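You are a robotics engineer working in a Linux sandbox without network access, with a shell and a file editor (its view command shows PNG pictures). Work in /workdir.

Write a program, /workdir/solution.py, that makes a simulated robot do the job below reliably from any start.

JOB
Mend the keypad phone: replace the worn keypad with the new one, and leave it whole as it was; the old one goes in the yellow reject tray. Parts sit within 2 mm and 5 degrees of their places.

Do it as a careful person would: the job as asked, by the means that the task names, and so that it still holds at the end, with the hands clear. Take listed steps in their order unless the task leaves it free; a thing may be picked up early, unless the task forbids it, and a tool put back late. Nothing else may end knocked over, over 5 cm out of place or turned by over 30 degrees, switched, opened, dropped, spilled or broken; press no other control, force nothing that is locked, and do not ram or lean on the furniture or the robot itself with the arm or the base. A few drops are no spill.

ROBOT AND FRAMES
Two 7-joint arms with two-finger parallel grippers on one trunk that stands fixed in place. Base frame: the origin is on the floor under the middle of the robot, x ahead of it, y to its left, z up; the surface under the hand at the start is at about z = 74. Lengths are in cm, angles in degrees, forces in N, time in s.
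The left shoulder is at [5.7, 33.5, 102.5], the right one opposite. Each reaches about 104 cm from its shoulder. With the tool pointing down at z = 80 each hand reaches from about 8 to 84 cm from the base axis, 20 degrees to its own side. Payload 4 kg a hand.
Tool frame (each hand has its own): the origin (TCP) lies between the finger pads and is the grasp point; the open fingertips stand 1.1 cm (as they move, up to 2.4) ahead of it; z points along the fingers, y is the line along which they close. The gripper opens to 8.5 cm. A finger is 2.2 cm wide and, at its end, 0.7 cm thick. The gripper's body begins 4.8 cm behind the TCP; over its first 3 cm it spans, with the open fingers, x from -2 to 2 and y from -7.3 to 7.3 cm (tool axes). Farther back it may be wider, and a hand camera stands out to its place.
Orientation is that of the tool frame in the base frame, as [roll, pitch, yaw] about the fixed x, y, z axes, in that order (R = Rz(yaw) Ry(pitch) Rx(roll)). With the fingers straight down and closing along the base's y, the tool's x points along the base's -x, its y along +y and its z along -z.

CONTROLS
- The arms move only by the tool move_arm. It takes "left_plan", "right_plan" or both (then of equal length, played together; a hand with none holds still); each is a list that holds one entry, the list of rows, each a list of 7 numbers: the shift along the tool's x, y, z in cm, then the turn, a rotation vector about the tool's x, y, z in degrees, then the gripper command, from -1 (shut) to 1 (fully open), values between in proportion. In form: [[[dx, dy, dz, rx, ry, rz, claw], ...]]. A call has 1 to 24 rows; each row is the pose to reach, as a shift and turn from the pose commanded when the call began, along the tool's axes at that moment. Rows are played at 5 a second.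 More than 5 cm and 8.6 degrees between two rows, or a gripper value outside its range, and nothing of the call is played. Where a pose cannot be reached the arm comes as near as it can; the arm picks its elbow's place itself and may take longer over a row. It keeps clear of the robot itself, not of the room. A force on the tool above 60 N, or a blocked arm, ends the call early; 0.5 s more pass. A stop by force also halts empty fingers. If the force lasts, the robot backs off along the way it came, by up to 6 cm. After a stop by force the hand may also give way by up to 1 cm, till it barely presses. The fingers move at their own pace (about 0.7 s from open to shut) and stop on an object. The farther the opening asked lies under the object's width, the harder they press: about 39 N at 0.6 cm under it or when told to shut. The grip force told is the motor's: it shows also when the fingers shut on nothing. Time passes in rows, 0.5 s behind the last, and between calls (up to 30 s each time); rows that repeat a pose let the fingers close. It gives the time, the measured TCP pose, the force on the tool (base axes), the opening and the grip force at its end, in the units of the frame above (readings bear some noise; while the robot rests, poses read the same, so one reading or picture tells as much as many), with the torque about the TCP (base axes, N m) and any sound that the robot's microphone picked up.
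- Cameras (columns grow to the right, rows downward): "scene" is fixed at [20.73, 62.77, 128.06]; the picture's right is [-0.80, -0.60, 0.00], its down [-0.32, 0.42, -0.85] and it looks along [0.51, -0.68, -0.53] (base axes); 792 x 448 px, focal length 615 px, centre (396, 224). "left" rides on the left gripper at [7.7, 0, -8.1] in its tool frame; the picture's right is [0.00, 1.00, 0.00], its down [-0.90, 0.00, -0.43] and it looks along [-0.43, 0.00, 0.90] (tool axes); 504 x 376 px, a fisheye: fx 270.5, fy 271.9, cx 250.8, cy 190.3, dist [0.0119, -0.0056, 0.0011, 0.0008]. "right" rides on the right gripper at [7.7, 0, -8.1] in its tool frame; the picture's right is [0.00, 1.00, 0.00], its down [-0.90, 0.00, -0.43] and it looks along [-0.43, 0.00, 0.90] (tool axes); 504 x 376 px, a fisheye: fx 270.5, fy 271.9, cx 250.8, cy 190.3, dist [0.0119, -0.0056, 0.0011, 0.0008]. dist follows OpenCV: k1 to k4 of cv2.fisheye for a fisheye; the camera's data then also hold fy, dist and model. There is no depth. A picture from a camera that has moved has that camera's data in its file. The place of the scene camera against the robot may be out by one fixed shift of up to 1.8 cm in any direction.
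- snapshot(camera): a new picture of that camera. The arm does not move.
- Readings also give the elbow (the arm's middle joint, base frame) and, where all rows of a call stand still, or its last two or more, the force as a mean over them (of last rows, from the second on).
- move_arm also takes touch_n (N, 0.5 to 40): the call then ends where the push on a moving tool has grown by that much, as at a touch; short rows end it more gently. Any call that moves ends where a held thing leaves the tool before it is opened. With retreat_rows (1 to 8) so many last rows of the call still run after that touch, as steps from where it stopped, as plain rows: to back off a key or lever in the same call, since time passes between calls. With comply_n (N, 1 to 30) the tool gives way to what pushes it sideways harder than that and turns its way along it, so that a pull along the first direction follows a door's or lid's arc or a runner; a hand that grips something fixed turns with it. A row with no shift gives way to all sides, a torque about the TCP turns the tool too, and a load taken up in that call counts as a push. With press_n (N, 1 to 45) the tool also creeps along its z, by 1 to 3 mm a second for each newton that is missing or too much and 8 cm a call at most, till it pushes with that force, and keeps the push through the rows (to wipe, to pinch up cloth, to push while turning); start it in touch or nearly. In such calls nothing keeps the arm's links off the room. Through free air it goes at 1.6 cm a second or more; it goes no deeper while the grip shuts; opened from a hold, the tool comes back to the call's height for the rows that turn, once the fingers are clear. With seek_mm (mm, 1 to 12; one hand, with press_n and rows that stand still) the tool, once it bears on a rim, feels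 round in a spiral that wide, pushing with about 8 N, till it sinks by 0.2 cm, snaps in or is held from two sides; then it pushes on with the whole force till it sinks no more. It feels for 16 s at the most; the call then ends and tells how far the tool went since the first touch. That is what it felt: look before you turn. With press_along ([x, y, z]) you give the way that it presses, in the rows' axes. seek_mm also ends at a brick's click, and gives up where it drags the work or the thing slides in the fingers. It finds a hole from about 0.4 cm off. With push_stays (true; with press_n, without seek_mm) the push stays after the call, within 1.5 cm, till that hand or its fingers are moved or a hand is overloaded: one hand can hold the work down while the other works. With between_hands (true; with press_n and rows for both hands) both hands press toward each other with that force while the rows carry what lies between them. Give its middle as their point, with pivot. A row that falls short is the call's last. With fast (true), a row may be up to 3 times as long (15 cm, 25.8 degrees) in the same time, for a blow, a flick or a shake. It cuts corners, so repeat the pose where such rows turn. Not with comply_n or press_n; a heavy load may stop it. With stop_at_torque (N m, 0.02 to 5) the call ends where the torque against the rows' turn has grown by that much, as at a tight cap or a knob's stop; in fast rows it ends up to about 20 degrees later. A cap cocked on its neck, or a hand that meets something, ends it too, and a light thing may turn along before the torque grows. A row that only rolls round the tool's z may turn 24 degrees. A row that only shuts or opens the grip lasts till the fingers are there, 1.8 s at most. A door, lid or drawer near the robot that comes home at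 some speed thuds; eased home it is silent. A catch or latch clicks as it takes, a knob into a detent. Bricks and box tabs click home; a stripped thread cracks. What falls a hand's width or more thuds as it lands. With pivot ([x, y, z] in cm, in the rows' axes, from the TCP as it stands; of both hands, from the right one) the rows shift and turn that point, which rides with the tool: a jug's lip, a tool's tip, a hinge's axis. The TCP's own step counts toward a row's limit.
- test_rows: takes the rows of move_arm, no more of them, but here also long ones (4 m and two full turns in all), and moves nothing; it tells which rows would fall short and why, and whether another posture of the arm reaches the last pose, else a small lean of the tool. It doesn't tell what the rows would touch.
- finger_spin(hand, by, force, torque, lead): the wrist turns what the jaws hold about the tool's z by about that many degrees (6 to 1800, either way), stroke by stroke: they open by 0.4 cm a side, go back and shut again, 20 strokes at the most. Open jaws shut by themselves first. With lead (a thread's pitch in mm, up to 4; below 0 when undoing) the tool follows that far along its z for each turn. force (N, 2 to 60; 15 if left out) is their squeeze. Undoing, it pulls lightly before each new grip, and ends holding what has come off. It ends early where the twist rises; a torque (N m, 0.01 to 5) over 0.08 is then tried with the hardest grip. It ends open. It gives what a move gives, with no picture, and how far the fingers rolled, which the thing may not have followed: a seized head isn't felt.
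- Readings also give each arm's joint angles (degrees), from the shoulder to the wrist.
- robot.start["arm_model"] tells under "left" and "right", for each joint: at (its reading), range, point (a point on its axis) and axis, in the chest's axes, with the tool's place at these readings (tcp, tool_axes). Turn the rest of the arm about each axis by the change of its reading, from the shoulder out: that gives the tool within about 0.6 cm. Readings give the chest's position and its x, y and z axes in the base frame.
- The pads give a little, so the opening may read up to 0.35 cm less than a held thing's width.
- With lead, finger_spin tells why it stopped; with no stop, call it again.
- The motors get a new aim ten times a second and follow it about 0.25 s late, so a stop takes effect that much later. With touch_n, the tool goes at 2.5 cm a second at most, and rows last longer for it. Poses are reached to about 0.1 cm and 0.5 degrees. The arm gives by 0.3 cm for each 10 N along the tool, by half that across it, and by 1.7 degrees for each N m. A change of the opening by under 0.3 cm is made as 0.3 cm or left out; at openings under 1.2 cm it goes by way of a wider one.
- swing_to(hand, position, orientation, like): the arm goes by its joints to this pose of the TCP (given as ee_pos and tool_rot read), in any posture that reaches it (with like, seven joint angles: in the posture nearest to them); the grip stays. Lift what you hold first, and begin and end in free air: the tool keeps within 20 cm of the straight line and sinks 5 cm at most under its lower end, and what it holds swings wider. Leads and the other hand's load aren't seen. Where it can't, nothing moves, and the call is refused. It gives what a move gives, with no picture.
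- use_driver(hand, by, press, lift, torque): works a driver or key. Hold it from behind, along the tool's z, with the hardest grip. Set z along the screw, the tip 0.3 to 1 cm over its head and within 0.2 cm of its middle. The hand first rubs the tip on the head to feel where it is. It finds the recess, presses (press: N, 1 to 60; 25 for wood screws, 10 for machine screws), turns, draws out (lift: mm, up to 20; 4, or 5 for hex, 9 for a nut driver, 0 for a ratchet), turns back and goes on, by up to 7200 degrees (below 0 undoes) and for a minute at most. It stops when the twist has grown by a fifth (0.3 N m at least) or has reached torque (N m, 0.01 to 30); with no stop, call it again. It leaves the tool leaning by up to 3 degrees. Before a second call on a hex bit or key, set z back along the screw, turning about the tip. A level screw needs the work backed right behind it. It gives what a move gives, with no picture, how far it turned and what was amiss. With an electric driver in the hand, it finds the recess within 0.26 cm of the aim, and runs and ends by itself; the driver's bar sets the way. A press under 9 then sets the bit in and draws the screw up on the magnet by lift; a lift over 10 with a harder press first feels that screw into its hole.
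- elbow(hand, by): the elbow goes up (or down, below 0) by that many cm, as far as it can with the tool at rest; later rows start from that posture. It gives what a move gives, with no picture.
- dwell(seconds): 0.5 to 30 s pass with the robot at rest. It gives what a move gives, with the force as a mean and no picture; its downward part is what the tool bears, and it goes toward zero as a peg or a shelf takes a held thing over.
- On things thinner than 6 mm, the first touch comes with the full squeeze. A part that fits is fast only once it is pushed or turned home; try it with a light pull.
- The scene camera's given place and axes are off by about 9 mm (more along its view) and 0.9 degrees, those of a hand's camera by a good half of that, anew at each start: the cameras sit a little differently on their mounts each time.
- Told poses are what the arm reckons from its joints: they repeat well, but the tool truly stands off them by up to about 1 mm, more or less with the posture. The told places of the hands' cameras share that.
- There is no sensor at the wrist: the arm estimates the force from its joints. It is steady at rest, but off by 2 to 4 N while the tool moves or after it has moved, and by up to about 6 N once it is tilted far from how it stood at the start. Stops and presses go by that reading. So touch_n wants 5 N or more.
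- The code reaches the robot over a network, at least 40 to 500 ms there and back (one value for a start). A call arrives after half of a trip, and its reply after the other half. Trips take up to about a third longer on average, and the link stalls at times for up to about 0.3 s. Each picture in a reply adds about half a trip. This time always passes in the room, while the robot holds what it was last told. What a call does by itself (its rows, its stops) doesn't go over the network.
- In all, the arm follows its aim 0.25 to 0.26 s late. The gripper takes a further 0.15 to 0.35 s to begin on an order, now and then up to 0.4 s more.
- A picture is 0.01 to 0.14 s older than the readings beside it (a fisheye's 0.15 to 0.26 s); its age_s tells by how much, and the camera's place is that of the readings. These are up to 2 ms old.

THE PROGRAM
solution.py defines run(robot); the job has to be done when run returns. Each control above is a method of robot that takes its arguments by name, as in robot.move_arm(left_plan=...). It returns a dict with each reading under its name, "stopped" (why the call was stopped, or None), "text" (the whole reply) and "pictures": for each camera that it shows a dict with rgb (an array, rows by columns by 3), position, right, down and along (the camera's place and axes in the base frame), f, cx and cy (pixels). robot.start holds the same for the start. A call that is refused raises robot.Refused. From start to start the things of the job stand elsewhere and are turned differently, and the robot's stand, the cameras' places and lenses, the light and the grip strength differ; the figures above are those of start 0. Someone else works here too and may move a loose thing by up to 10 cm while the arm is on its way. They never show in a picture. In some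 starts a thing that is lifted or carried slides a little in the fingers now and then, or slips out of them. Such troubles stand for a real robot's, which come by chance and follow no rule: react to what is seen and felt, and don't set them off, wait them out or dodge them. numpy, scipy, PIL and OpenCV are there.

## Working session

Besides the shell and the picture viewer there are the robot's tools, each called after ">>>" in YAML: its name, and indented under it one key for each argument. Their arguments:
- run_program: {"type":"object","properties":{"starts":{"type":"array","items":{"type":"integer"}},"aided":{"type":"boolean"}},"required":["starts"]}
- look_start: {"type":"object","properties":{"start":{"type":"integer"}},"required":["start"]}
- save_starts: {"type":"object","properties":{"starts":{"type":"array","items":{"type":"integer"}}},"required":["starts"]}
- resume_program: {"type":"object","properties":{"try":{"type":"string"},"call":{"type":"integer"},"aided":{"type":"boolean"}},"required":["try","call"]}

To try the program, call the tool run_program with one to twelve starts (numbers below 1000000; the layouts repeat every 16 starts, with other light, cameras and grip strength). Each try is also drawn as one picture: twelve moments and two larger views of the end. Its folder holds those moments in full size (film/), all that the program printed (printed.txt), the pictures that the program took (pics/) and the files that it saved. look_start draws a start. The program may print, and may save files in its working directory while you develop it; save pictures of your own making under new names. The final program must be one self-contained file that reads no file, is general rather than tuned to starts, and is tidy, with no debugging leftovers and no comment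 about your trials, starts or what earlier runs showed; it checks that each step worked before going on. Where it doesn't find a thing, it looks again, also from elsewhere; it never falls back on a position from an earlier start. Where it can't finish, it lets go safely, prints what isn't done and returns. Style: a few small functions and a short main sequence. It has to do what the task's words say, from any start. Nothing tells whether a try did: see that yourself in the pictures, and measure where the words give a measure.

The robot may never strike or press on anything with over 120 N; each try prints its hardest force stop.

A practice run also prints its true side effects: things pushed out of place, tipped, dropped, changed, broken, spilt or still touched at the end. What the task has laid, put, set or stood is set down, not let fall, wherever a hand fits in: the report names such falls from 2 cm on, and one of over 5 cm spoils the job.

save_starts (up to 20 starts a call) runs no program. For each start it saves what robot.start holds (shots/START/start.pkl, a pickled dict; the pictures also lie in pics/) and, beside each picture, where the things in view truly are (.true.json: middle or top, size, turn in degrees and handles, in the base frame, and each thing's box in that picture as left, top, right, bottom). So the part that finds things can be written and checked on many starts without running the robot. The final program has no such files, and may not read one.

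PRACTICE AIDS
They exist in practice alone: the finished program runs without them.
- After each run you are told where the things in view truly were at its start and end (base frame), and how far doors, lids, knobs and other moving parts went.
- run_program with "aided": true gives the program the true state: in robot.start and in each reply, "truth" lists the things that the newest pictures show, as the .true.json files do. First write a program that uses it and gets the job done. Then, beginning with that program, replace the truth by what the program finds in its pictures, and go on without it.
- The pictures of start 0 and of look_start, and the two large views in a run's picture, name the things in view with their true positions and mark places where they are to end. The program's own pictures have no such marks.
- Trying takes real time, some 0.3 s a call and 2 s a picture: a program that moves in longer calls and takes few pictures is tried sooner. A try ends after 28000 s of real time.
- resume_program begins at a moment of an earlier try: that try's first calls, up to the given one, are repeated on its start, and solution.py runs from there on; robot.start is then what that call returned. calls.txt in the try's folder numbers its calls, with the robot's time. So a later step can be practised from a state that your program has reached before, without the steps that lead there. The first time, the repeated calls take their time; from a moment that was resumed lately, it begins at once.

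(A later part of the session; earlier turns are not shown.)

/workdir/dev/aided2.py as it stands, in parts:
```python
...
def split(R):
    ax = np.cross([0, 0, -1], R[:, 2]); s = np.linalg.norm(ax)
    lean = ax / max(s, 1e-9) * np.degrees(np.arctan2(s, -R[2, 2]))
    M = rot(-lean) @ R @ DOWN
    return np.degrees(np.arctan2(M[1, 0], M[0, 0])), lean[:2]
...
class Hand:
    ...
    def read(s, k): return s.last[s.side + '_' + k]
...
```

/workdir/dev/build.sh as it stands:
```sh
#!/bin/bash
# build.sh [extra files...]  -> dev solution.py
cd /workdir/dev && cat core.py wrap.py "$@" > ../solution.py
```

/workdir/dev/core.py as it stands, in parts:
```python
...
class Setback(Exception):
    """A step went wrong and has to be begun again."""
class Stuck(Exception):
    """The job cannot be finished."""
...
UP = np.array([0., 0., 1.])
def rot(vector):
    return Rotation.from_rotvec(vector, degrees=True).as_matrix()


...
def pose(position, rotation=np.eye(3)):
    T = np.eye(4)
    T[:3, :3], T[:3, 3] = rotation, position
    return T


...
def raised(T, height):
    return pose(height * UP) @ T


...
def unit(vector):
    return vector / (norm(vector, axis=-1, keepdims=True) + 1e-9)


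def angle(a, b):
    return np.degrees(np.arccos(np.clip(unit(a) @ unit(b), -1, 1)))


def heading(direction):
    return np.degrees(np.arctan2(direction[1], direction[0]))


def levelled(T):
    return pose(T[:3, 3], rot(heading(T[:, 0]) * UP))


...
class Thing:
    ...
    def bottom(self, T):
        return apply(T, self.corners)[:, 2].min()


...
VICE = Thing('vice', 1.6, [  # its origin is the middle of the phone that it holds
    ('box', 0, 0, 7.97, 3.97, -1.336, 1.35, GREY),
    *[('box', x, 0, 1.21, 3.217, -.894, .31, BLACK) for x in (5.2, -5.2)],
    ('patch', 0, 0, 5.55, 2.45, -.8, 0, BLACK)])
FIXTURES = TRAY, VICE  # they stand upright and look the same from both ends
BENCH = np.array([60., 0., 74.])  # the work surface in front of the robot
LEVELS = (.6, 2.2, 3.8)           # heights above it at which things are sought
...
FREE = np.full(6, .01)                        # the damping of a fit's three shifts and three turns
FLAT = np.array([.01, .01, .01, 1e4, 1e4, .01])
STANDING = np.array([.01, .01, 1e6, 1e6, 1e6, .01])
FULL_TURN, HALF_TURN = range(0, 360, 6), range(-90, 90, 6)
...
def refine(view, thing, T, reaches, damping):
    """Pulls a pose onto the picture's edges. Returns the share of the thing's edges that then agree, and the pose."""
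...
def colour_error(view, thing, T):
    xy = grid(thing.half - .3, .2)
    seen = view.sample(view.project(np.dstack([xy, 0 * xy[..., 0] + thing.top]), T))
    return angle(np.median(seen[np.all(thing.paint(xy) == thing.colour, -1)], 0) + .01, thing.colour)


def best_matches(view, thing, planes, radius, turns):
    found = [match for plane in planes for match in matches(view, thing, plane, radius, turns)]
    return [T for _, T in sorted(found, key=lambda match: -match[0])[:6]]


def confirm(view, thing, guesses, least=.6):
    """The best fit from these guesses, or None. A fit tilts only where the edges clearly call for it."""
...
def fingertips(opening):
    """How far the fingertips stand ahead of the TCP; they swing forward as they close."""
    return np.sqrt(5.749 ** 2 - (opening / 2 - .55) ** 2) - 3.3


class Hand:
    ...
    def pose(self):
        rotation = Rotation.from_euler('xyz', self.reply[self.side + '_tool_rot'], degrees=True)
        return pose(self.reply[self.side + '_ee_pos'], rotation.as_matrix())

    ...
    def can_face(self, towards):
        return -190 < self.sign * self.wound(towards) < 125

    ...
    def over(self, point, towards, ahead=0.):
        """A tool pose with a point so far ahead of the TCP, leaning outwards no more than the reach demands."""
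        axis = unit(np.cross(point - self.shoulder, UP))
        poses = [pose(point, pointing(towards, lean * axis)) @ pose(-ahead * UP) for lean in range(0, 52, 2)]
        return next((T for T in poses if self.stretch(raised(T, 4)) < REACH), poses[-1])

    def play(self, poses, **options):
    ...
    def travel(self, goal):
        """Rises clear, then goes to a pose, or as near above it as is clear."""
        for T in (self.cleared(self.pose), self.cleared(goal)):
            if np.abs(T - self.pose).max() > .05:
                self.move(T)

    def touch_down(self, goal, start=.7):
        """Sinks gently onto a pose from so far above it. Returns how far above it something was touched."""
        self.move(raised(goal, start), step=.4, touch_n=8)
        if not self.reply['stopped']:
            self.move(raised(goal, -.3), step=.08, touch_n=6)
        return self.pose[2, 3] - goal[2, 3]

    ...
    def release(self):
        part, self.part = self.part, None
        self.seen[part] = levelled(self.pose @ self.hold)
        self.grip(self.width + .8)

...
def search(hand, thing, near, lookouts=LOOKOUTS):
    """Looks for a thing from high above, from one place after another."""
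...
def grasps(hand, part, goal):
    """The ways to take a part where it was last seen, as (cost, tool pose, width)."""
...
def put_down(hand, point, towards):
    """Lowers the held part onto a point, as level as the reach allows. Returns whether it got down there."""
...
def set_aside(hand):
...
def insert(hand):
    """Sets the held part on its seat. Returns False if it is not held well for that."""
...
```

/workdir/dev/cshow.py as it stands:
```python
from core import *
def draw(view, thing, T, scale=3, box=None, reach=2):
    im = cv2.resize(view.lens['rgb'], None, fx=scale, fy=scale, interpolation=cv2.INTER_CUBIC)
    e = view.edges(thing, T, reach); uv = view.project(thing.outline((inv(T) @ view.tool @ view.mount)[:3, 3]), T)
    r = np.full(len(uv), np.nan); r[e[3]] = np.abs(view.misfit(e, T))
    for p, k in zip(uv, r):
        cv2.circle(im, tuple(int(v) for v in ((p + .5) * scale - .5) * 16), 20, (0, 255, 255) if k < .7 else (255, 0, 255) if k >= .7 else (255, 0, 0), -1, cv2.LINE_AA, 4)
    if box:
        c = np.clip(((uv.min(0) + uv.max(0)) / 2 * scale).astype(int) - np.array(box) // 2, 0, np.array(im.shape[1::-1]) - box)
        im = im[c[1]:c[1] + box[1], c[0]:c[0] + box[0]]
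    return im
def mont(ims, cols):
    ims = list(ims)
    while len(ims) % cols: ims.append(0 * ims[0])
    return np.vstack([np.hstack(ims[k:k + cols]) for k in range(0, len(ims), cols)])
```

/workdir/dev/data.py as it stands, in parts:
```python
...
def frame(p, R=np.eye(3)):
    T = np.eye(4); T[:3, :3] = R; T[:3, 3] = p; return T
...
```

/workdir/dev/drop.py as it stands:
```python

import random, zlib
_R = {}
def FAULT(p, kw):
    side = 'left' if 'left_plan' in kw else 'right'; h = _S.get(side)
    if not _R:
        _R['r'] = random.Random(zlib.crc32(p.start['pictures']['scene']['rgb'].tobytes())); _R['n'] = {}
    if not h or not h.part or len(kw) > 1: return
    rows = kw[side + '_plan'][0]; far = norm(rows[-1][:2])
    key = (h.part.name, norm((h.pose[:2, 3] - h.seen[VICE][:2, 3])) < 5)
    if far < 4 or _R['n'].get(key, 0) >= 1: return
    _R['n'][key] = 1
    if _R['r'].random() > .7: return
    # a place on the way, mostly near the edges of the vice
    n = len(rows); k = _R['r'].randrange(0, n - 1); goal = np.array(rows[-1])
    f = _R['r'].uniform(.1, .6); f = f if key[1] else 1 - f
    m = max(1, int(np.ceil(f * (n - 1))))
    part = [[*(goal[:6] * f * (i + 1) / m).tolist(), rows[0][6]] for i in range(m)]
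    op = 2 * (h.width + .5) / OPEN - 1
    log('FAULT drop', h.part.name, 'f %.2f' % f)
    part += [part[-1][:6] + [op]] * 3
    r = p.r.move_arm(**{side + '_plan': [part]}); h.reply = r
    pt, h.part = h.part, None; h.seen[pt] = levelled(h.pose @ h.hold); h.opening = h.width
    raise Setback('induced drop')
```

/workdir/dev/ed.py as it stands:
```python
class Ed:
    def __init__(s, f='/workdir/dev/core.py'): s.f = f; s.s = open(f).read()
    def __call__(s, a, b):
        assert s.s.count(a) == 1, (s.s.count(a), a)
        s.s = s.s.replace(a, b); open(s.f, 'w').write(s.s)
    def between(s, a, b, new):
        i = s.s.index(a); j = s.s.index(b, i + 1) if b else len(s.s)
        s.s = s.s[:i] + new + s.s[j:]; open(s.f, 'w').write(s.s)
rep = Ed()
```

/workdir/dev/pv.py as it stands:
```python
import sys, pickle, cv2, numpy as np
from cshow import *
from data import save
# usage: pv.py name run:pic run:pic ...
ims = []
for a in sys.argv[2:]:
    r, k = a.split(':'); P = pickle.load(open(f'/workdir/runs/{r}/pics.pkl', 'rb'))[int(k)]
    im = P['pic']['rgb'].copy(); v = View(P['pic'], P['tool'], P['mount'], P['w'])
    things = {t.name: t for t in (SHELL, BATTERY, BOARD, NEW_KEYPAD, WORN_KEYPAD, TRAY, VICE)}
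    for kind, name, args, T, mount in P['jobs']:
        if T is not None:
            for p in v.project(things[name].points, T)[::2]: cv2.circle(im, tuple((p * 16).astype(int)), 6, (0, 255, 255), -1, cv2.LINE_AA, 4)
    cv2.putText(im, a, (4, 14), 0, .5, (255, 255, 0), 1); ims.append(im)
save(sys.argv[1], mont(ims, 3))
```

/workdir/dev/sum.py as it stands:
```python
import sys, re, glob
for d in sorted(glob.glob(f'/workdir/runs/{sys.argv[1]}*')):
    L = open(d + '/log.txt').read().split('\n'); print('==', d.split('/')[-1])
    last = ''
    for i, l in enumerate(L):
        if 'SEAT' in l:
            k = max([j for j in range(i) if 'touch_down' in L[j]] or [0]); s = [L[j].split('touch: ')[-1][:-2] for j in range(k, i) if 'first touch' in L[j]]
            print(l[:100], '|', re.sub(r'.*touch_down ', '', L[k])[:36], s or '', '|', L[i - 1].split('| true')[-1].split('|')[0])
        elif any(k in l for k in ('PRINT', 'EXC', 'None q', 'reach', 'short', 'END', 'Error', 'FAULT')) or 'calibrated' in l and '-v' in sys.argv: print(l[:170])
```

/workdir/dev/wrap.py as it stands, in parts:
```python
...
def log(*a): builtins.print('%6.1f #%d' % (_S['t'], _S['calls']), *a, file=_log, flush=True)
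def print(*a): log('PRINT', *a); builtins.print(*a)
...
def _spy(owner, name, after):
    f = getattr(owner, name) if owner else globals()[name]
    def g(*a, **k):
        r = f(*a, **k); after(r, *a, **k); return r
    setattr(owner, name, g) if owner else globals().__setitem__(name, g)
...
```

View /workdir/v/d1.png

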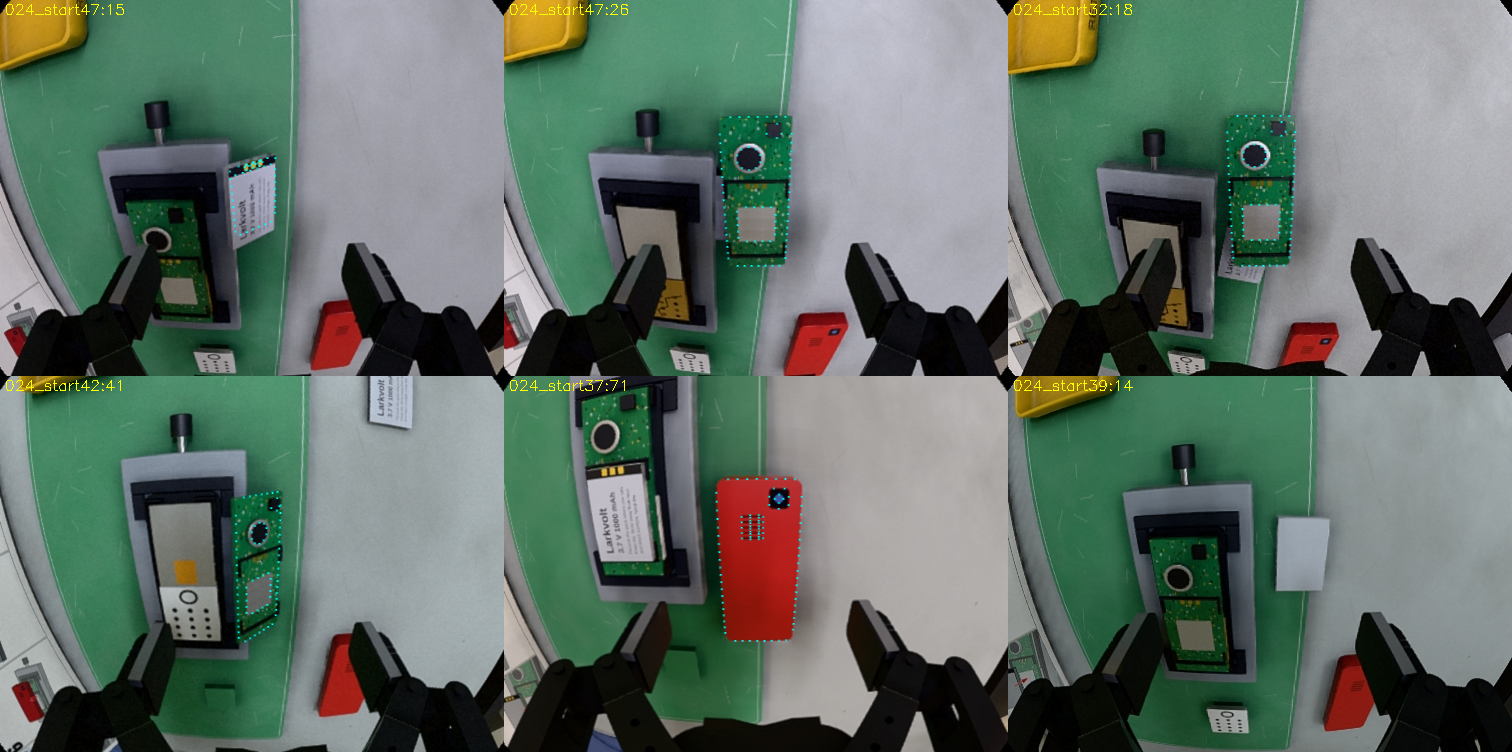

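```bash
cd /workdir/dev && cat > /tmp/e.py <<'EOF'
import sys; sys.path.insert(0, '/workdir/dev')
from ed import rep
rep.between('def confirm(', '# ---------------------------------------------------------------- moving', '''def confirm(view, thing, guesses, least):
    """The best fit from these guesses, or None. A fit tilts only where the edges clearly call for it."""
    fits = []
    for guess in guesses:
        fits.append(refine(view, thing, guess, (12, 8, 5, 3, 2, 2), STANDING if thing is VICE else FLAT))
        if thing not in FIXTURES:
            share, tilted = refine(view, thing, fits[-1][1], (5, 3, 2, 2), FREE)
            fits.append((share - .04, tilted))
    fits = [(share, T) for share, T in fits
            if share > least and -1 < thing.bottom(T) - BENCH[2] < 7 and colour_error(view, thing, T) < thing.tint]
    return max(fits, key=lambda fit: fit[0])[1] if fits else None


def find(view, thing, near, radius):
    """The pose of a thing that lies, or else leans, within a radius of a pose; None if it is not seen."""
    heights = [near[2, 3]] if thing is VICE else BENCH[2] + np.array(LEVELS)
    planes = [raised(levelled(near), z - near[2, 3]) for z in heights]
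    guesses = best_matches(view, thing, planes, radius, HALF_TURN if thing in FIXTURES else FULL_TURN)
    if thing in FIXTURES:
        return confirm(view, thing, [near, *guesses], .6)
    found = confirm(view, thing, [near, *guesses], .84)
    if found is not None:
        return found
    tilts = [rot(turn * UP) @ rot([tilt, 0, 0]) for tilt in (22, 50) for turn in range(0, 360, 45)]
    planes = [pose(T[:3, 3], R) for T in guesses[:2] for R in tilts]
    return confirm(view, thing, [near, *guesses, *best_matches(view, thing, planes, 3, FULL_TURN)], .6)


def track(view, thing, T):
    """The pose of a thing that is expected close to T; None if it is not there."""
    return confirm(view, thing, [T, *best_matches(view, thing, [T], 2, range(-15, 16, 5))[:2]], .45)


''')
rep.between('GRIPS =', 'def seat_of', '''GRIPS = ((0, 0), (180, 0), (90, 0), (270, 0), (0, .5), (0, -.5), (180, .5), (180, -.5))  # turn, shift along the part
SPOTS = ((-15, 10), (-15, -10), (-15, 0), (-15, 20), (-15, -20), (-28, 5), (-28, -5))    # from the phone


''')
rep('''        failures = sum(norm(T[:2, 3] - frame[:2, 3]) < .7 and angle(T[:3, 1], upright[:, 1]) < 10 for T in hand.blocked)
''', '''        failures = sum(norm((T - frame)[:2, 3]) < .7 and abs(T[:3, 1] @ frame[:3, 1]) > .95 for T in hand.blocked)
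''')
rep('''                yield angle(tool[:3, 2], -UP) + 3 * rank + 20 * unsuited + 45 * failures, tool, width


def pick(hand, part, goal):
    options = sorted(grasps(hand, part, goal), key=lambda option: option[0])
    if not options:
        raise Stuck(f'the {part.name} is out of reach')
    _, tool, width = options[0]
''', '''                awkward = angle(tool[:3, 2], -UP) + 100 * tool[2, 1] ** 2
                yield awkward + 3 * rank + 20 * unsuited + 60 * failures, tool, width


def off_vice(hand, part):
    """The level way from the middle line of the vice to a part."""
    vice = hand.seen[VICE]
    x, y, _ = (inv(vice) @ hand.seen[part])[:3, 3]
    return vice[:3, :2] @ (x - np.clip(x, -4, 4), y)


def drag_free(hand, part):
    """Slides a part away from what it leans on, or else from the vice, with the shut fingertips on its top."""
    top = hand.seen[part] @ pose(part.top * UP)
    away = unit(top[:3, 2] * (1, 1, 0) if angle(top[:3, 2], UP) > 15 else off_vice(hand, part))
    towards = heading(away) + 90
    tool = hand.over(top[:3, 3], towards if hand.can_face(towards) else towards + 180, fingertips(0))
    hand.opening = 0
    hand.travel(tool)
    hand.touch_down(raised(tool, -.3), start=1.5)
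    hand.play([pose(way * away) @ hand.pose for way in np.linspace(0, 4, 20)], press_n=7)


def pick(hand, part, goal):
    """Lifts a part by the best grip that has not failed yet."""
    options = sorted(grasps(hand, part, goal), key=lambda option: option[0])
    if not options:
        raise Stuck(f'the {part.name} is out of reach')
    cost, tool, width = options[0]
    if cost >= 60 and norm(off_vice(hand, part)) > 2.5:
        drag_free(hand, part)
        raise Setback(f'the {part.name} was hemmed in')
''')
rep.between('def set_aside(', 'def discard', '''def set_aside(hand):
    """Parks the held part. It crosses the vice's side end first, since it would roll over if it fell there sideways."""
    phone = hand.seen[VICE]
    others = [T[:2, 3] for thing, T in hand.seen.items() if thing is not hand.part]
    towards = heading(phone[:, 0]) + 90 - heading(hand.hold[:, 0] * (1, -1, 1, 1))
    towards += 0 if hand.can_face(towards) else 180
    hand.travel(hand.over(hand.pose[:3, 3], towards))
    for spot in phone[:2, 3] + np.array(SPOTS) * (1, hand.sign):
        if min(norm(others - spot, axis=1)) > 8.5 and put_down(hand, np.r_[spot, BENCH[2]], towards):
            return hand.release()
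    raise Stuck(f'there is no room to put the {hand.part.name} down')


''')
rep('''    hand.travel(seat @ inv(hand.hold))
''', '''    hand.travel(pose((seat @ inv(hand.hold))[:3, 3], hand.pose[:3, :3]))
    hand.travel(seat @ inv(hand.hold))
''')
rep('''    return part.bottom(place) < BENCH[2] + 1 and angle(place[:3, 2], UP) < 4
''', '''    return norm(off_vice(hand, part)) > 10 and part.bottom(place) < BENCH[2] + 1 and angle(place[:3, 2], UP) < 10
''')
rep('for attempt in range(12):', 'for attempt in range(16):')
EOF
python3 /tmp/e.py
cat >> wrap.py <<'EOF'
_spy(None, 'drag_free', lambda r, h, p: log('DRAG', p.name, h.pose[:3, 3], h.reply[h.side + '_ft_force'], h.reply['stopped']))
EOF
cat > dsum.py <<'EOF'
import sys, re, glob
# one line per drop: where it landed and how many tries the recovery took
for d in sorted(glob.glob(f'/workdir/runs/{sys.argv[1]}*')):
    L = open(d + '/log.txt').read().split('\n'); out = []
    for i, l in enumerate(L):
        if 'FAULT' in l or 'slipped out' in l:
            name = re.search(r'(back shell|battery|circuit board|\w+ keypad)', l).group(1)
            j = next((k for k in range(i + 2, len(L)) if 'PICK' in L[k] or 'DONE' in L[k] or 'END' in L[k] or ('SEAT' in L[k] and 'True' in L[k])), len(L) - 1)
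            seg = L[i:j + 1]; f = [s for s in seg if 'find ' + name in s]
            tr = f[0].split('| true')[1].split('|')[0].strip() if f else ''
            ev = ''.join('N' if 'None q' in s else 'b' if 'not get hold' in s else 'D' if 'DRAG' in s else '' for s in seg)
            out.append(f"{'' if 'FAULT' in l else '*'}{name.split()[0][:4]} {l[-4:] if 'FAULT' in l else ''} t{tr.split()[-1] if tr else '?'}{' ' + ev if ev else ''}")
        elif 'EXC' in l or 'Stopped' in l or 'mended' in l or 'reach' in l: out.append(l[12:70])
    print(d.split('/')[-1], '; '.join(out))
EOF
./build.sh drop.py
```

```text
(no output)
```

>>> run_program:
  starts: [32,33,34,37,38,39,42,47]
  aided: true

```text
start 32: the program ran to its end; ended at 533 s after 269 calls; force stops 0; side effects: none; picture: runs/025_start32/film.png
truly, at the start (base frame, cm): new keypad middle [59.5, 26.5, 75.7], turned -90.0 degrees; front shell middle [60.5, 11.5, 77.0], turned -90.0 degrees; back shell middle [60.5, 11.5, 77.6], turned -90.0 degrees; tray top [69.0, -7.5, 75.0], turned -90.0 degrees; phone vice middle [60.5, 10.3, 75.7], turned -90.0 degrees; yellow reject tray middle [69.0, -7.5, 75.7], turned -90.0 degrees; green job board middle [63.5, 11.5, 74.6], turned -90.0 degrees; shop t-shirt middle [72.8, 64.9, 74.2], its own corners (two of the hem, then the upper outer ends) [[89.4, 88.1, 74.2], [56.1, 88.1, 74.2], [47.5, 53.4, 74.3], [98.0, 53.4, 74.3]], the middle of its top edge [72.8, 44.6, 74.2], 100% lying open; keypad leaflet middle [87.7, 13.2, 87.3], turned -88.0 degrees
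truly, at the end (base frame, cm): front shell middle [60.5, 11.5, 77.0], turned -90.0 degrees; back shell middle [60.5, 11.5, 77.6], turned -90.0 degrees; worn keypad middle [68.3, -6.9, 75.4], turned -31.0 degrees; tray top [69.0, -7.5, 75.0], turned -90.0 degrees; yellow reject tray middle [69.0, -7.5, 75.7], turned -90.0 degrees; phone vice middle [60.5, 10.3, 75.7], turned -90.0 degrees; green job board middle [63.5, 11.5, 74.6], turned -90.0 degrees; keypad leaflet middle [87.7, 13.2, 87.3], turned -88.0 degrees
Starting over: induced drop.
Starting over: the fingers did not get hold of the battery.
Starting over: induced drop.
Starting over: induced drop.
Starting over: induced drop.
Starting over: induced drop.
The phone is mended.

start 33: the program ran to its end; ended at 851 s after 432 calls; force stops 0; side effects: none; picture: runs/025_start33/film.png
truly, at the start (base frame, cm): new keypad middle [69.5, 11.5, 75.7], turned -90.0 degrees; front shell middle [70.5, -3.5, 77.0], turned -90.0 degrees; back shell middle [70.5, -3.5, 77.6], turned -90.0 degrees; tray top [79.0, -22.5, 75.0], turned -90.0 degrees; phone vice middle [70.5, -4.7, 75.7], turned -90.0 degrees; yellow reject tray middle [79.0, -22.5, 75.7], turned -90.0 degrees; green job board middle [73.5, -3.5, 74.6], turned -90.0 degrees
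truly, at the end (base frame, cm): new keypad middle [70.4, -0.6, 76.8], turned -90.0 degrees; front shell middle [70.4, -3.5, 77.0], turned -90.0 degrees; back shell middle [70.4, -3.5, 77.6], turned -90.0 degrees; worn keypad middle [78.8, -22.5, 75.4], turned 9.0 degrees; tray top [79.0, -22.4, 75.0], turned -90.0 degrees; yellow reject tray middle [79.0, -22.4, 75.7], turned -90.0 degrees; phone vice middle [70.4, -4.7, 75.7], turned -90.0 degrees; green job board middle [73.5, -3.5, 74.6], turned -90.0 degrees; keypad leaflet middle [95.9, 0.1, 87.3], turned -90.0 degrees; microfibre cloth middle [48.3, 61.2, 75.8], its own corners [[45.5, 64.6, 74.1], [41.1, 54.6, 74.1], [46.4, 54.8, 74.1], [59.2, 68.7, 74.1]], 35% lying open
Starting over: induced drop.
Starting over: induced drop.
Starting over: induced drop.
Starting over: induced drop.
Starting over: induced drop.
The phone is mended.

start 34: the program ran to its end; ended at 530 s after 281 calls; force stops 0; side effects: none; picture: runs/025_start34/film.png
truly, at the start (base frame, cm): new keypad middle [59.5, 11.5, 75.7], turned -90.0 degrees; front shell middle [60.5, -3.5, 77.0], turned -90.0 degrees; back shell middle [60.5, -3.5, 77.6], turned -90.0 degrees; tray top [69.0, -22.5, 75.0], turned -90.0 degrees; phone vice middle [60.5, -4.7, 75.7], turned -90.0 degrees; yellow reject tray middle [69.0, -22.5, 75.7], turned -90.0 degrees; green job board middle [63.5, -3.5, 74.6], turned -90.0 degrees; keypad leaflet middle [88.7, -2.3, 87.3], turned -89.0 degrees
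truly, at the end (base frame, cm): new keypad middle [60.6, -0.6, 76.8], turned -90.0 degrees; front shell middle [60.5, -3.5, 77.0], turned -90.0 degrees; back shell middle [60.5, -3.5, 77.6], turned -90.0 degrees; worn keypad middle [69.2, -22.5, 75.4], turned 9.0 degrees; tray top [69.0, -22.5, 75.0], turned -90.0 degrees; yellow reject tray middle [69.0, -22.5, 75.7], turned -90.0 degrees; phone vice middle [60.5, -4.7, 75.7], turned -90.0 degrees; green job board middle [63.5, -3.5, 74.6], turned -90.0 degrees; keypad leaflet middle [88.7, -2.3, 87.3], turned -89.0 degrees; microfibre cloth middle [38.3, 61.2, 75.8], its own corners [[35.5, 64.6, 74.1], [31.1, 54.6, 74.1], [36.4, 54.7, 74.1], [49.2, 68.7, 74.1]], 35% lying open
Starting over: induced drop.
Starting over: induced drop.
Starting over: induced drop.
Starting over: induced drop.
Starting over: induced drop.
Starting over: induced drop.
Starting over: induced drop.
The phone is mended.

start 37: the program ran to its end; ended at 324 s after 143 calls; force stops 0; side effects: none; picture: runs/025_start37/film.png
truly, at the start (base frame, cm): new keypad middle [59.5, 21.5, 75.7], turned -90.0 degrees; front shell middle [60.5, 6.5, 77.0], turned -90.0 degrees; back shell middle [60.5, 6.5, 77.6], turned -90.0 degrees; tray top [69.0, -12.5, 75.0], turned -90.0 degrees; yellow reject tray middle [69.0, -12.5, 75.7], turned -90.0 degrees; phone vice middle [60.5, 5.3, 75.7], turned -90.0 degrees; green job board middle [63.5, 6.5, 74.6], turned -90.0 degrees
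truly, at the end (base frame, cm): new keypad middle [59.5, 21.5, 75.7], turned -90.0 degrees; circuit board middle [46.9, 6.6, 74.4], turned 0.0 degrees; slim battery middle [45.5, -3.5, 74.3], turned 0.0 degrees; front shell middle [60.5, 6.5, 77.0], turned -90.0 degrees; back shell middle [45.6, 16.4, 74.8], turned 0.0 degrees; worn keypad middle [61.5, -5.6, 75.9], turned 134.0 degrees; tray top [69.0, -12.5, 75.0], turned -90.0 degrees; yellow reject tray middle [69.0, -12.5, 75.7], turned -90.0 degrees; phone vice middle [60.5, 5.3, 75.7], turned -90.0 degrees; green job board middle [63.5, 6.5, 74.6], turned -90.0 degrees; keypad leaflet middle [87.5, 13.6, 87.3], turned -86.0 degrees
Starting over: the battery slipped out.
Starting over: induced drop.
Starting over: induced drop.
Starting over: induced drop.
Starting over: induced drop.
Stopped: the worn keypad is nowhere to be seen. Not put in place: worn keypad, new keypad, circuit board, battery, back shell

start 38: the program ran to its end; ended at 693 s after 319 calls; force stops 0; side effects: none; picture: runs/025_start38/film.png
truly, at the start (base frame, cm): new keypad middle [59.5, 6.5, 75.7], turned -90.0 degrees; front shell middle [60.5, -8.5, 77.0], turned -90.0 degrees; back shell middle [60.5, -8.5, 77.6], turned -90.0 degrees; tray top [69.0, -27.5, 75.0], turned -90.0 degrees; yellow reject tray middle [69.0, -27.5, 75.7], turned -90.0 degrees; phone vice middle [60.5, -9.7, 75.7], turned -90.0 degrees; green job board middle [63.5, -8.5, 74.6], turned -90.0 degrees; keypad leaflet middle [87.4, -17.4, 87.3], turned -92.0 degrees
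truly, at the end (base frame, cm): new keypad middle [60.5, -5.6, 76.8], turned -90.0 degrees; front shell middle [60.5, -8.5, 77.0], turned -90.0 degrees; back shell middle [60.5, -8.5, 77.6], turned -90.0 degrees; worn keypad middle [68.4, -27.5, 75.4], turned 5.0 degrees; tray top [69.0, -27.5, 75.0], turned -90.0 degrees; yellow reject tray middle [69.0, -27.5, 75.7], turned -90.0 degrees; keypad leaflet middle [87.4, -17.4, 87.3], turned -92.0 degrees; phone vice middle [60.5, -9.7, 75.7], turned -90.0 degrees; green job board middle [63.5, -8.5, 74.6], turned -90.0 degrees; microfibre cloth middle [38.4, 56.1, 75.8], its own corners [[35.5, 59.6, 74.1], [31.1, 49.6, 74.1], [36.4, 49.7, 74.1], [49.2, 63.7, 74.1]], 35% lying open
Starting over: induced drop.
Starting over: induced drop.
Starting over: induced drop.
Starting over: induced drop.
Starting over: induced drop.
Starting over: induced drop.
Starting over: induced drop.
Starting over: induced drop.
The phone is mended.

start 39: the program ran to its end; ended at 648 s after 314 calls; force stops 0; side effects: none; picture: runs/025_start39/film.png
truly, at the start (base frame, cm): new keypad middle [64.5, 21.5, 75.7], turned -90.0 degrees; front shell middle [65.5, 6.5, 77.0], turned -90.0 degrees; back shell middle [65.5, 6.5, 77.6], turned -90.0 degrees; tray top [74.0, -12.5, 75.0], turned -90.0 degrees; phone vice middle [65.5, 5.3, 75.7], turned -90.0 degrees; green job board middle [68.5, 6.5, 74.6], turned -90.0 degrees
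truly, at the end (base frame, cm): front shell middle [65.5, 6.5, 77.0], turned -90.0 degrees; back shell middle [65.5, 6.5, 77.6], turned -90.0 degrees; worn keypad middle [74.1, -12.6, 75.4], turned -34.0 degrees; tray top [74.0, -12.5, 75.0], turned -90.0 degrees; yellow reject tray middle [74.0, -12.5, 75.7], turned -90.0 degrees; keypad leaflet middle [92.9, 0.3, 87.3], turned -95.0 degrees; phone vice middle [65.5, 5.3, 75.7], turned -90.0 degrees; green job board middle [68.5, 6.5, 74.6], turned -90.0 degrees
Starting over: induced drop.
Starting over: the fingers did not get hold of the battery.
Starting over: induced drop.
Starting over: induced drop.
Starting over: induced drop.
Starting over: the fingers did not get hold of the circuit board.
Starting over: induced drop.
Starting over: induced drop.
Starting over: induced drop.
The phone is mended.

start 42: the program ran to its end; ended at 583 s after 290 calls; force stops 0; side effects: none; picture: runs/025_start42/film.png
truly, at the start (base frame, cm): new keypad middle [64.5, 16.5, 75.7], turned -90.0 degrees; front shell middle [65.5, 1.5, 77.0], turned -90.0 degrees; back shell middle [65.5, 1.5, 77.6], turned -90.0 degrees; tray top [74.0, -17.5, 75.0], turned -90.0 degrees; yellow reject tray middle [74.0, -17.5, 75.7], turned -90.0 degrees; phone vice middle [65.5, 0.3, 75.7], turned -90.0 degrees; green job board middle [68.5, 1.5, 74.6], turned -90.0 degrees
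truly, at the end (base frame, cm): front shell middle [65.5, 1.5, 77.0], turned -90.0 degrees; back shell middle [65.5, 1.5, 77.6], turned -90.0 degrees; worn keypad middle [74.4, -17.7, 75.4], turned -36.0 degrees; tray top [74.0, -17.5, 75.0], turned -90.0 degrees; yellow reject tray middle [74.0, -17.5, 75.7], turned -90.0 degrees; phone vice middle [65.5, 0.3, 75.7], turned -90.0 degrees; green job board middle [68.5, 1.5, 74.6], turned -90.0 degrees; keypad leaflet middle [92.7, 10.7, 87.3], turned -85.0 degrees
Starting over: induced drop.
Starting over: induced drop.
Starting over: induced drop.
Starting over: induced drop.
Starting over: induced drop.
Starting over: induced drop.
Starting over: the fingers did not get hold of the circuit board.
The phone is mended.

start 47: the program ran to its end; ended at 505 s after 270 calls; force stops 0; side effects: none; picture: runs/025_start47/film.png
truly, at the start (base frame, cm): new keypad middle [69.5, 26.5, 75.7], turned -90.0 degrees; front shell middle [70.5, 11.5, 77.0], turned -90.0 degrees; back shell middle [70.5, 11.5, 77.6], turned -90.0 degrees; tray top [79.0, -7.5, 75.0], turned -90.0 degrees; phone vice middle [70.5, 10.3, 75.7], turned -90.0 degrees; green job board middle [73.5, 11.5, 74.6], turned -90.0 degrees
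truly, at the end (base frame, cm): front shell middle [70.5, 11.5, 77.0], turned -90.0 degrees; back shell middle [70.5, 11.5, 77.6], turned -90.0 degrees; worn keypad middle [79.8, -7.8, 75.4], turned -23.0 degrees; tray top [79.0, -7.5, 75.0], turned -90.0 degrees; yellow reject tray middle [79.0, -7.5, 75.7], turned -90.0 degrees; phone vice middle [70.5, 10.3, 75.7], turned -90.0 degrees; green job board middle [73.5, 11.5, 74.6], turned -90.0 degrees; keypad leaflet middle [96.9, 17.2, 87.3], turned -88.0 degrees
Starting over: induced drop.
Starting over: induced drop.
Starting over: induced drop.
Starting over: induced drop.
Starting over: the fingers did not get hold of the worn keypad.
Starting over: the fingers did not get hold of the worn keypad.
Starting over: induced drop.
The phone is mended.
```

```bash
cd /workdir && python3 dev/dsum.py 025
```

```text
025_start32 batt 0.19 t31 NNb; circ 0.50 t16; circ 0.61 t4; worn 0.73 t0; back 0.86 t33 N; PRINT The phone is mended.
025_start33 back 0.54 t14 N; worn 0.51 t29; new 0.46 t0; circ 0.68 t21 N; batt 0.61 t0; PRINT The phone is mended.
025_start34 back 0.53 t14; back 0.56 t4; batt 0.49 t0; worn 0.14 t0; worn 0.42 t34; new 0.78 t29; circ 0.87 t5; PRINT The phone is mended.
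025_start37 *batt  t11; circ 0.45 t18; circ 0.83 t0; worn 0.47 t23; worn 0.88 t156 NNNNNNN; PRINT Stopped: the worn keypad is nowhere to be seen. Not 
025_start38 back 0.32 t24 N; back 0.53 t4; batt 0.46 t0; batt 0.60 t0; circ 0.32 t6; worn 0.25 t4; worn 0.86 t0; new 0.50 t36; PRINT The phone is mended.
025_start39 batt 0.31 t31 b; worn 0.54 t50; worn 0.62 t0; new 0.67 t23; circ 0.43 t0; batt 0.82 t24 N; back 0.77 t26; PRINT The phone is mended.
025_start42 back 0.34 t23; back 0.75 t3; batt 0.15 t25; worn 0.56 t50; worn 0.65 t15; new 0.68 t23; PRINT The phone is mended.
025_start47 batt 0.40 t24; batt 0.49 t0; circ 0.21 t27 N; worn 0.54 t42 bb; worn 0.74 t37 N; PRINT The phone is mended.
```

```bash
cd /workdir && python3 dev/sum.py 025_start33 | cut -c1-210; grep "PICK\|release" runs/025_start33/log.txt | cut -c1-130 | sed -n 8,40p; grep "find worn keypad None" runs/025_start37/log.txt | cut -c1-130 | head -3; grep -h "find back shell None\|find circuit board None\|find battery None" runs/025_*/log.txt | cut -c1-130
```

```text
== 025_start33
 108.5 #43 FAULT drop back shell f 0.54
 108.5 #43 PRINT Starting over: induced drop.
 113.4 #46    find back shell None q 0.50 | true [62.0, -9.3, 76.2] 5.0 14 | pic 12
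 254.6 #111 FAULT drop worn keypad f 0.51
 254.6 #111 PRINT Starting over: induced drop.
 327.2 #150 FAULT drop new keypad f 0.46
 327.2 #150 PRINT Starting over: induced drop.
 373.8 #176 SEAT new keypad True [-0.   -0.   -0.02] [ 0.   -0.    0.07] | gap 0.03 xy err [0.04 0.04] [-0.1, 2  |  [70.5, -0.6, 76.8] -90.0 0 
 391.1 #185 FAULT drop circuit board f 0.68
 391.1 #185 PRINT Starting over: induced drop.
 402.4 #190    find circuit board None q 0.46 | true [65.0, -3.6, 76.2] 1.0 21 | pic 44
 454.7 #214 SEAT circuit board True [0.05 0.02 0.06] [0.   0.   0.03] | gap -0.04 xy err [0.03 0.03] [-2.3,   |  [70.5, -3.5, 77.6] -90.0 0 
 473.7 #224 FAULT drop battery f 0.61
 473.7 #224 PRINT Starting over: induced drop.
 523.9 #249 SEAT battery True [-0.02 -0.08  0.05] [ 0.   -0.    0.19] | gap -0.06 xy err [-0.02  0.05] [-1.4  |  [70.4, -2.1, 77.9] -90.0 0 
 526.2 #251    find vice None q 0.58 | true [70.5, -4.7, 75.7] -90.0 0 | pic 58
 579.3 #277 SEAT back shell True [0.01 0.02 0.02] [ 0.   -0.   -0.07] | gap 0.55 xy err [-0.01  0.01] [-1.0, ["[-0.04, 0.01, -0.57]', 'heard: snap"] |  [70.5, -3.5, 77.6] -90.0 0 
 713.9 #347 SEAT new keypad True [ 0.02  0.02 -0.01] [ 0.  -0.   0.2] | gap -0.03 xy err [0.06 0.06] [-2.0,   |  [70.4, -0.6, 76.8] -90.0 0 
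 751.5 #370 SEAT circuit board True [ 0.05 -0.03  0.06] [ 0.    0.   -0.03] | gap -0.03 xy err [-0.03  0.03] [-0.3  |  [70.4, -3.5, 77.6] -90.0 0 
 787.0 #391 SEAT battery True [-0.01 -0.01  0.08] [ 0.   -0.   -0.23] | gap -0.04 xy err [0.01 0.02] [-0.8,   |  [70.4, -2.1, 77.9] -90.0 0 
 822.5 #413 SEAT back shell True [ 0.02 -0.03  0.16] [ 0.   -0.    0.14] | gap 0.13 xy err [-0.03  0.03] [-0.3,  |  [70.4, -3.5, 77.7] -90.0 0 
 845.4 #424 PRINT The phone is mended.
 851.1 #427 END cpu 121 pics 95
 250.1 #108 PICK worn keypad w 3.85 hold [0.01 0.   2.35] [-0.1   4.4   0.01] stretch 71.9
 279.7 #123 PICK worn keypad w 3.85 hold [0.03 0.   2.15] [ -0.2  -31.    -0.39] stretch 72.0
 291.4 #131    release at [ 78.99 -22.44  78.62]
 321.2 #147 PICK new keypad w 3.85 hold [-0.02  0.    2.33] [ 0.15 20.1  -0.24] stretch 72.2
 353.1 #162 PICK new keypad w 3.85 hold [-0.02  0.    2.22] [-0.1   2.    0.11] stretch 65.7
 369.5 #171    release at [70.47 -0.66 79.13]
 389.9 #184 PICK circuit board w 3.99 hold [-0.01  0.    1.88] [-0.1  -0.    0.02] stretch 58.3
 435.8 #201 PICK circuit board w 3.99 hold [0.04 0.   1.97] [0.19 8.87 0.07] stretch 60.3
 450.4 #209    release at [70.5  -3.57 79.17]
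 472.5 #223 PICK battery w 3.39 hold [-0.01  0.    2.1 ] [-0.1   2.   -0.03] stretch 65.0
 505.6 #236 PICK battery w 3.39 hold [-0.07  0.    2.11] [-0.1   0.2   0.45] stretch 68.2
 519.4 #244    release at [70.45 -2.1  79.75]
 559.2 #263 PICK back shell w 4.79 hold [-0.09  0.    1.61] [ 0.3   0.3  -0.11] stretch 54.1
 575.0 #272    release at [70.5  -3.5  79.26]
 619.0 #296 PICK back shell w 4.79 hold [0.02 0.   1.59] [ 0.4   0.   -0.01] stretch 71.9
 634.3 #303    release at [ 55.58 -13.38  76.5 ]
 650.8 #313 PICK battery w 3.39 hold [-0.04  0.    2.02] [ 0.1   1.8  -0.14] stretch 72.0
 664.1 #319    release at [55.69  6.56 76.32]
 680.9 #329 PICK circuit board w 3.99 hold [0.01 0.   1.8 ] [-0.   -0.1  -0.13] stretch 71.8
 695.6 #336    release at [55.53 -3.35 76.25]
 731.5 #356 PICK circuit board w 3.99 hold [-0.03  0.    1.91] [ 0.1 -0.3  0.3] stretch 58.4
 747.7 #365    release at [70.38 -3.5  79.58]
 768.0 #378 PICK battery w 3.39 hold [-0.05  0.    2.1 ] [-0.    0.    0.49] stretch 64.2
 782.7 #386    release at [70.35 -2.04 79.71]
 803.6 #400 PICK back shell w 4.79 hold [0.02 0.   1.58] [ 0.1  -0.2   0.16] stretch 54.0
 818.6 #408    release at [70.38 -3.43 79.4 ]
 245.3 #124    find worn keypad None q 0.36 | true [61.5, -5.6, 75.9] 134.0 156 | pic 28
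 254.5 #126    find worn keypad None q 0.33 | true [61.5, -5.6, 75.9] 134.0 156 | pic 29
 264.4 #128    find worn keypad None q 0.98 | true [61.5, -5.6, 75.9] 134.0 156 | pic 30
 112.9 #54    find battery None q 0.48 | true [55.6, 11.6, 76.2] 0.0 31 | pic 14
 138.9 #60    find battery None q 0.61 | true [55.6, 11.6, 76.2] 0.0 31 | pic 16
 422.3 #212    find back shell None q 0.34 | true [57.7, 12.8, 78.4] -1.0 33 | pic 51
 113.4 #46    find back shell None q 0.50 | true [62.0, -9.3, 76.2] 5.0 14 | pic 12
 402.4 #190    find circuit board None q 0.46 | true [65.0, -3.6, 76.2] 1.0 21 | pic 44
 123.5 #45    find back shell None q 0.61 | true [54.7, -10.9, 77.1] -2.0 24 | pic 11
 496.7 #239    find battery None q 0.45 | true [59.5, 5.1, 75.8] -7.0 24 | pic 54
 167.8 #82    find circuit board None q 0.31 | true [67.0, 15.6, 77.3] 0.0 27 | pic 19
```

```bash
cd /workdir/dev && python3 pv.py d2 025_start37:28 025_start37:29 024_start34:94 025_start32:14 025_start32:51 025_start33:44; grep -n "heard" ../runs/025_start33/log.txt | cut -c1-140
```

```text
16: 103.2 #40    !! ['heard: pop']
140: 573.5 #271    !! ['the right tool went since the first touch: [-0.04, 0.01, -0.57]', 'heard: snap']
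152: 620.2 #297    !! ['heard: pop']
223: 835.9 #418    !! ['heard: snap']
```

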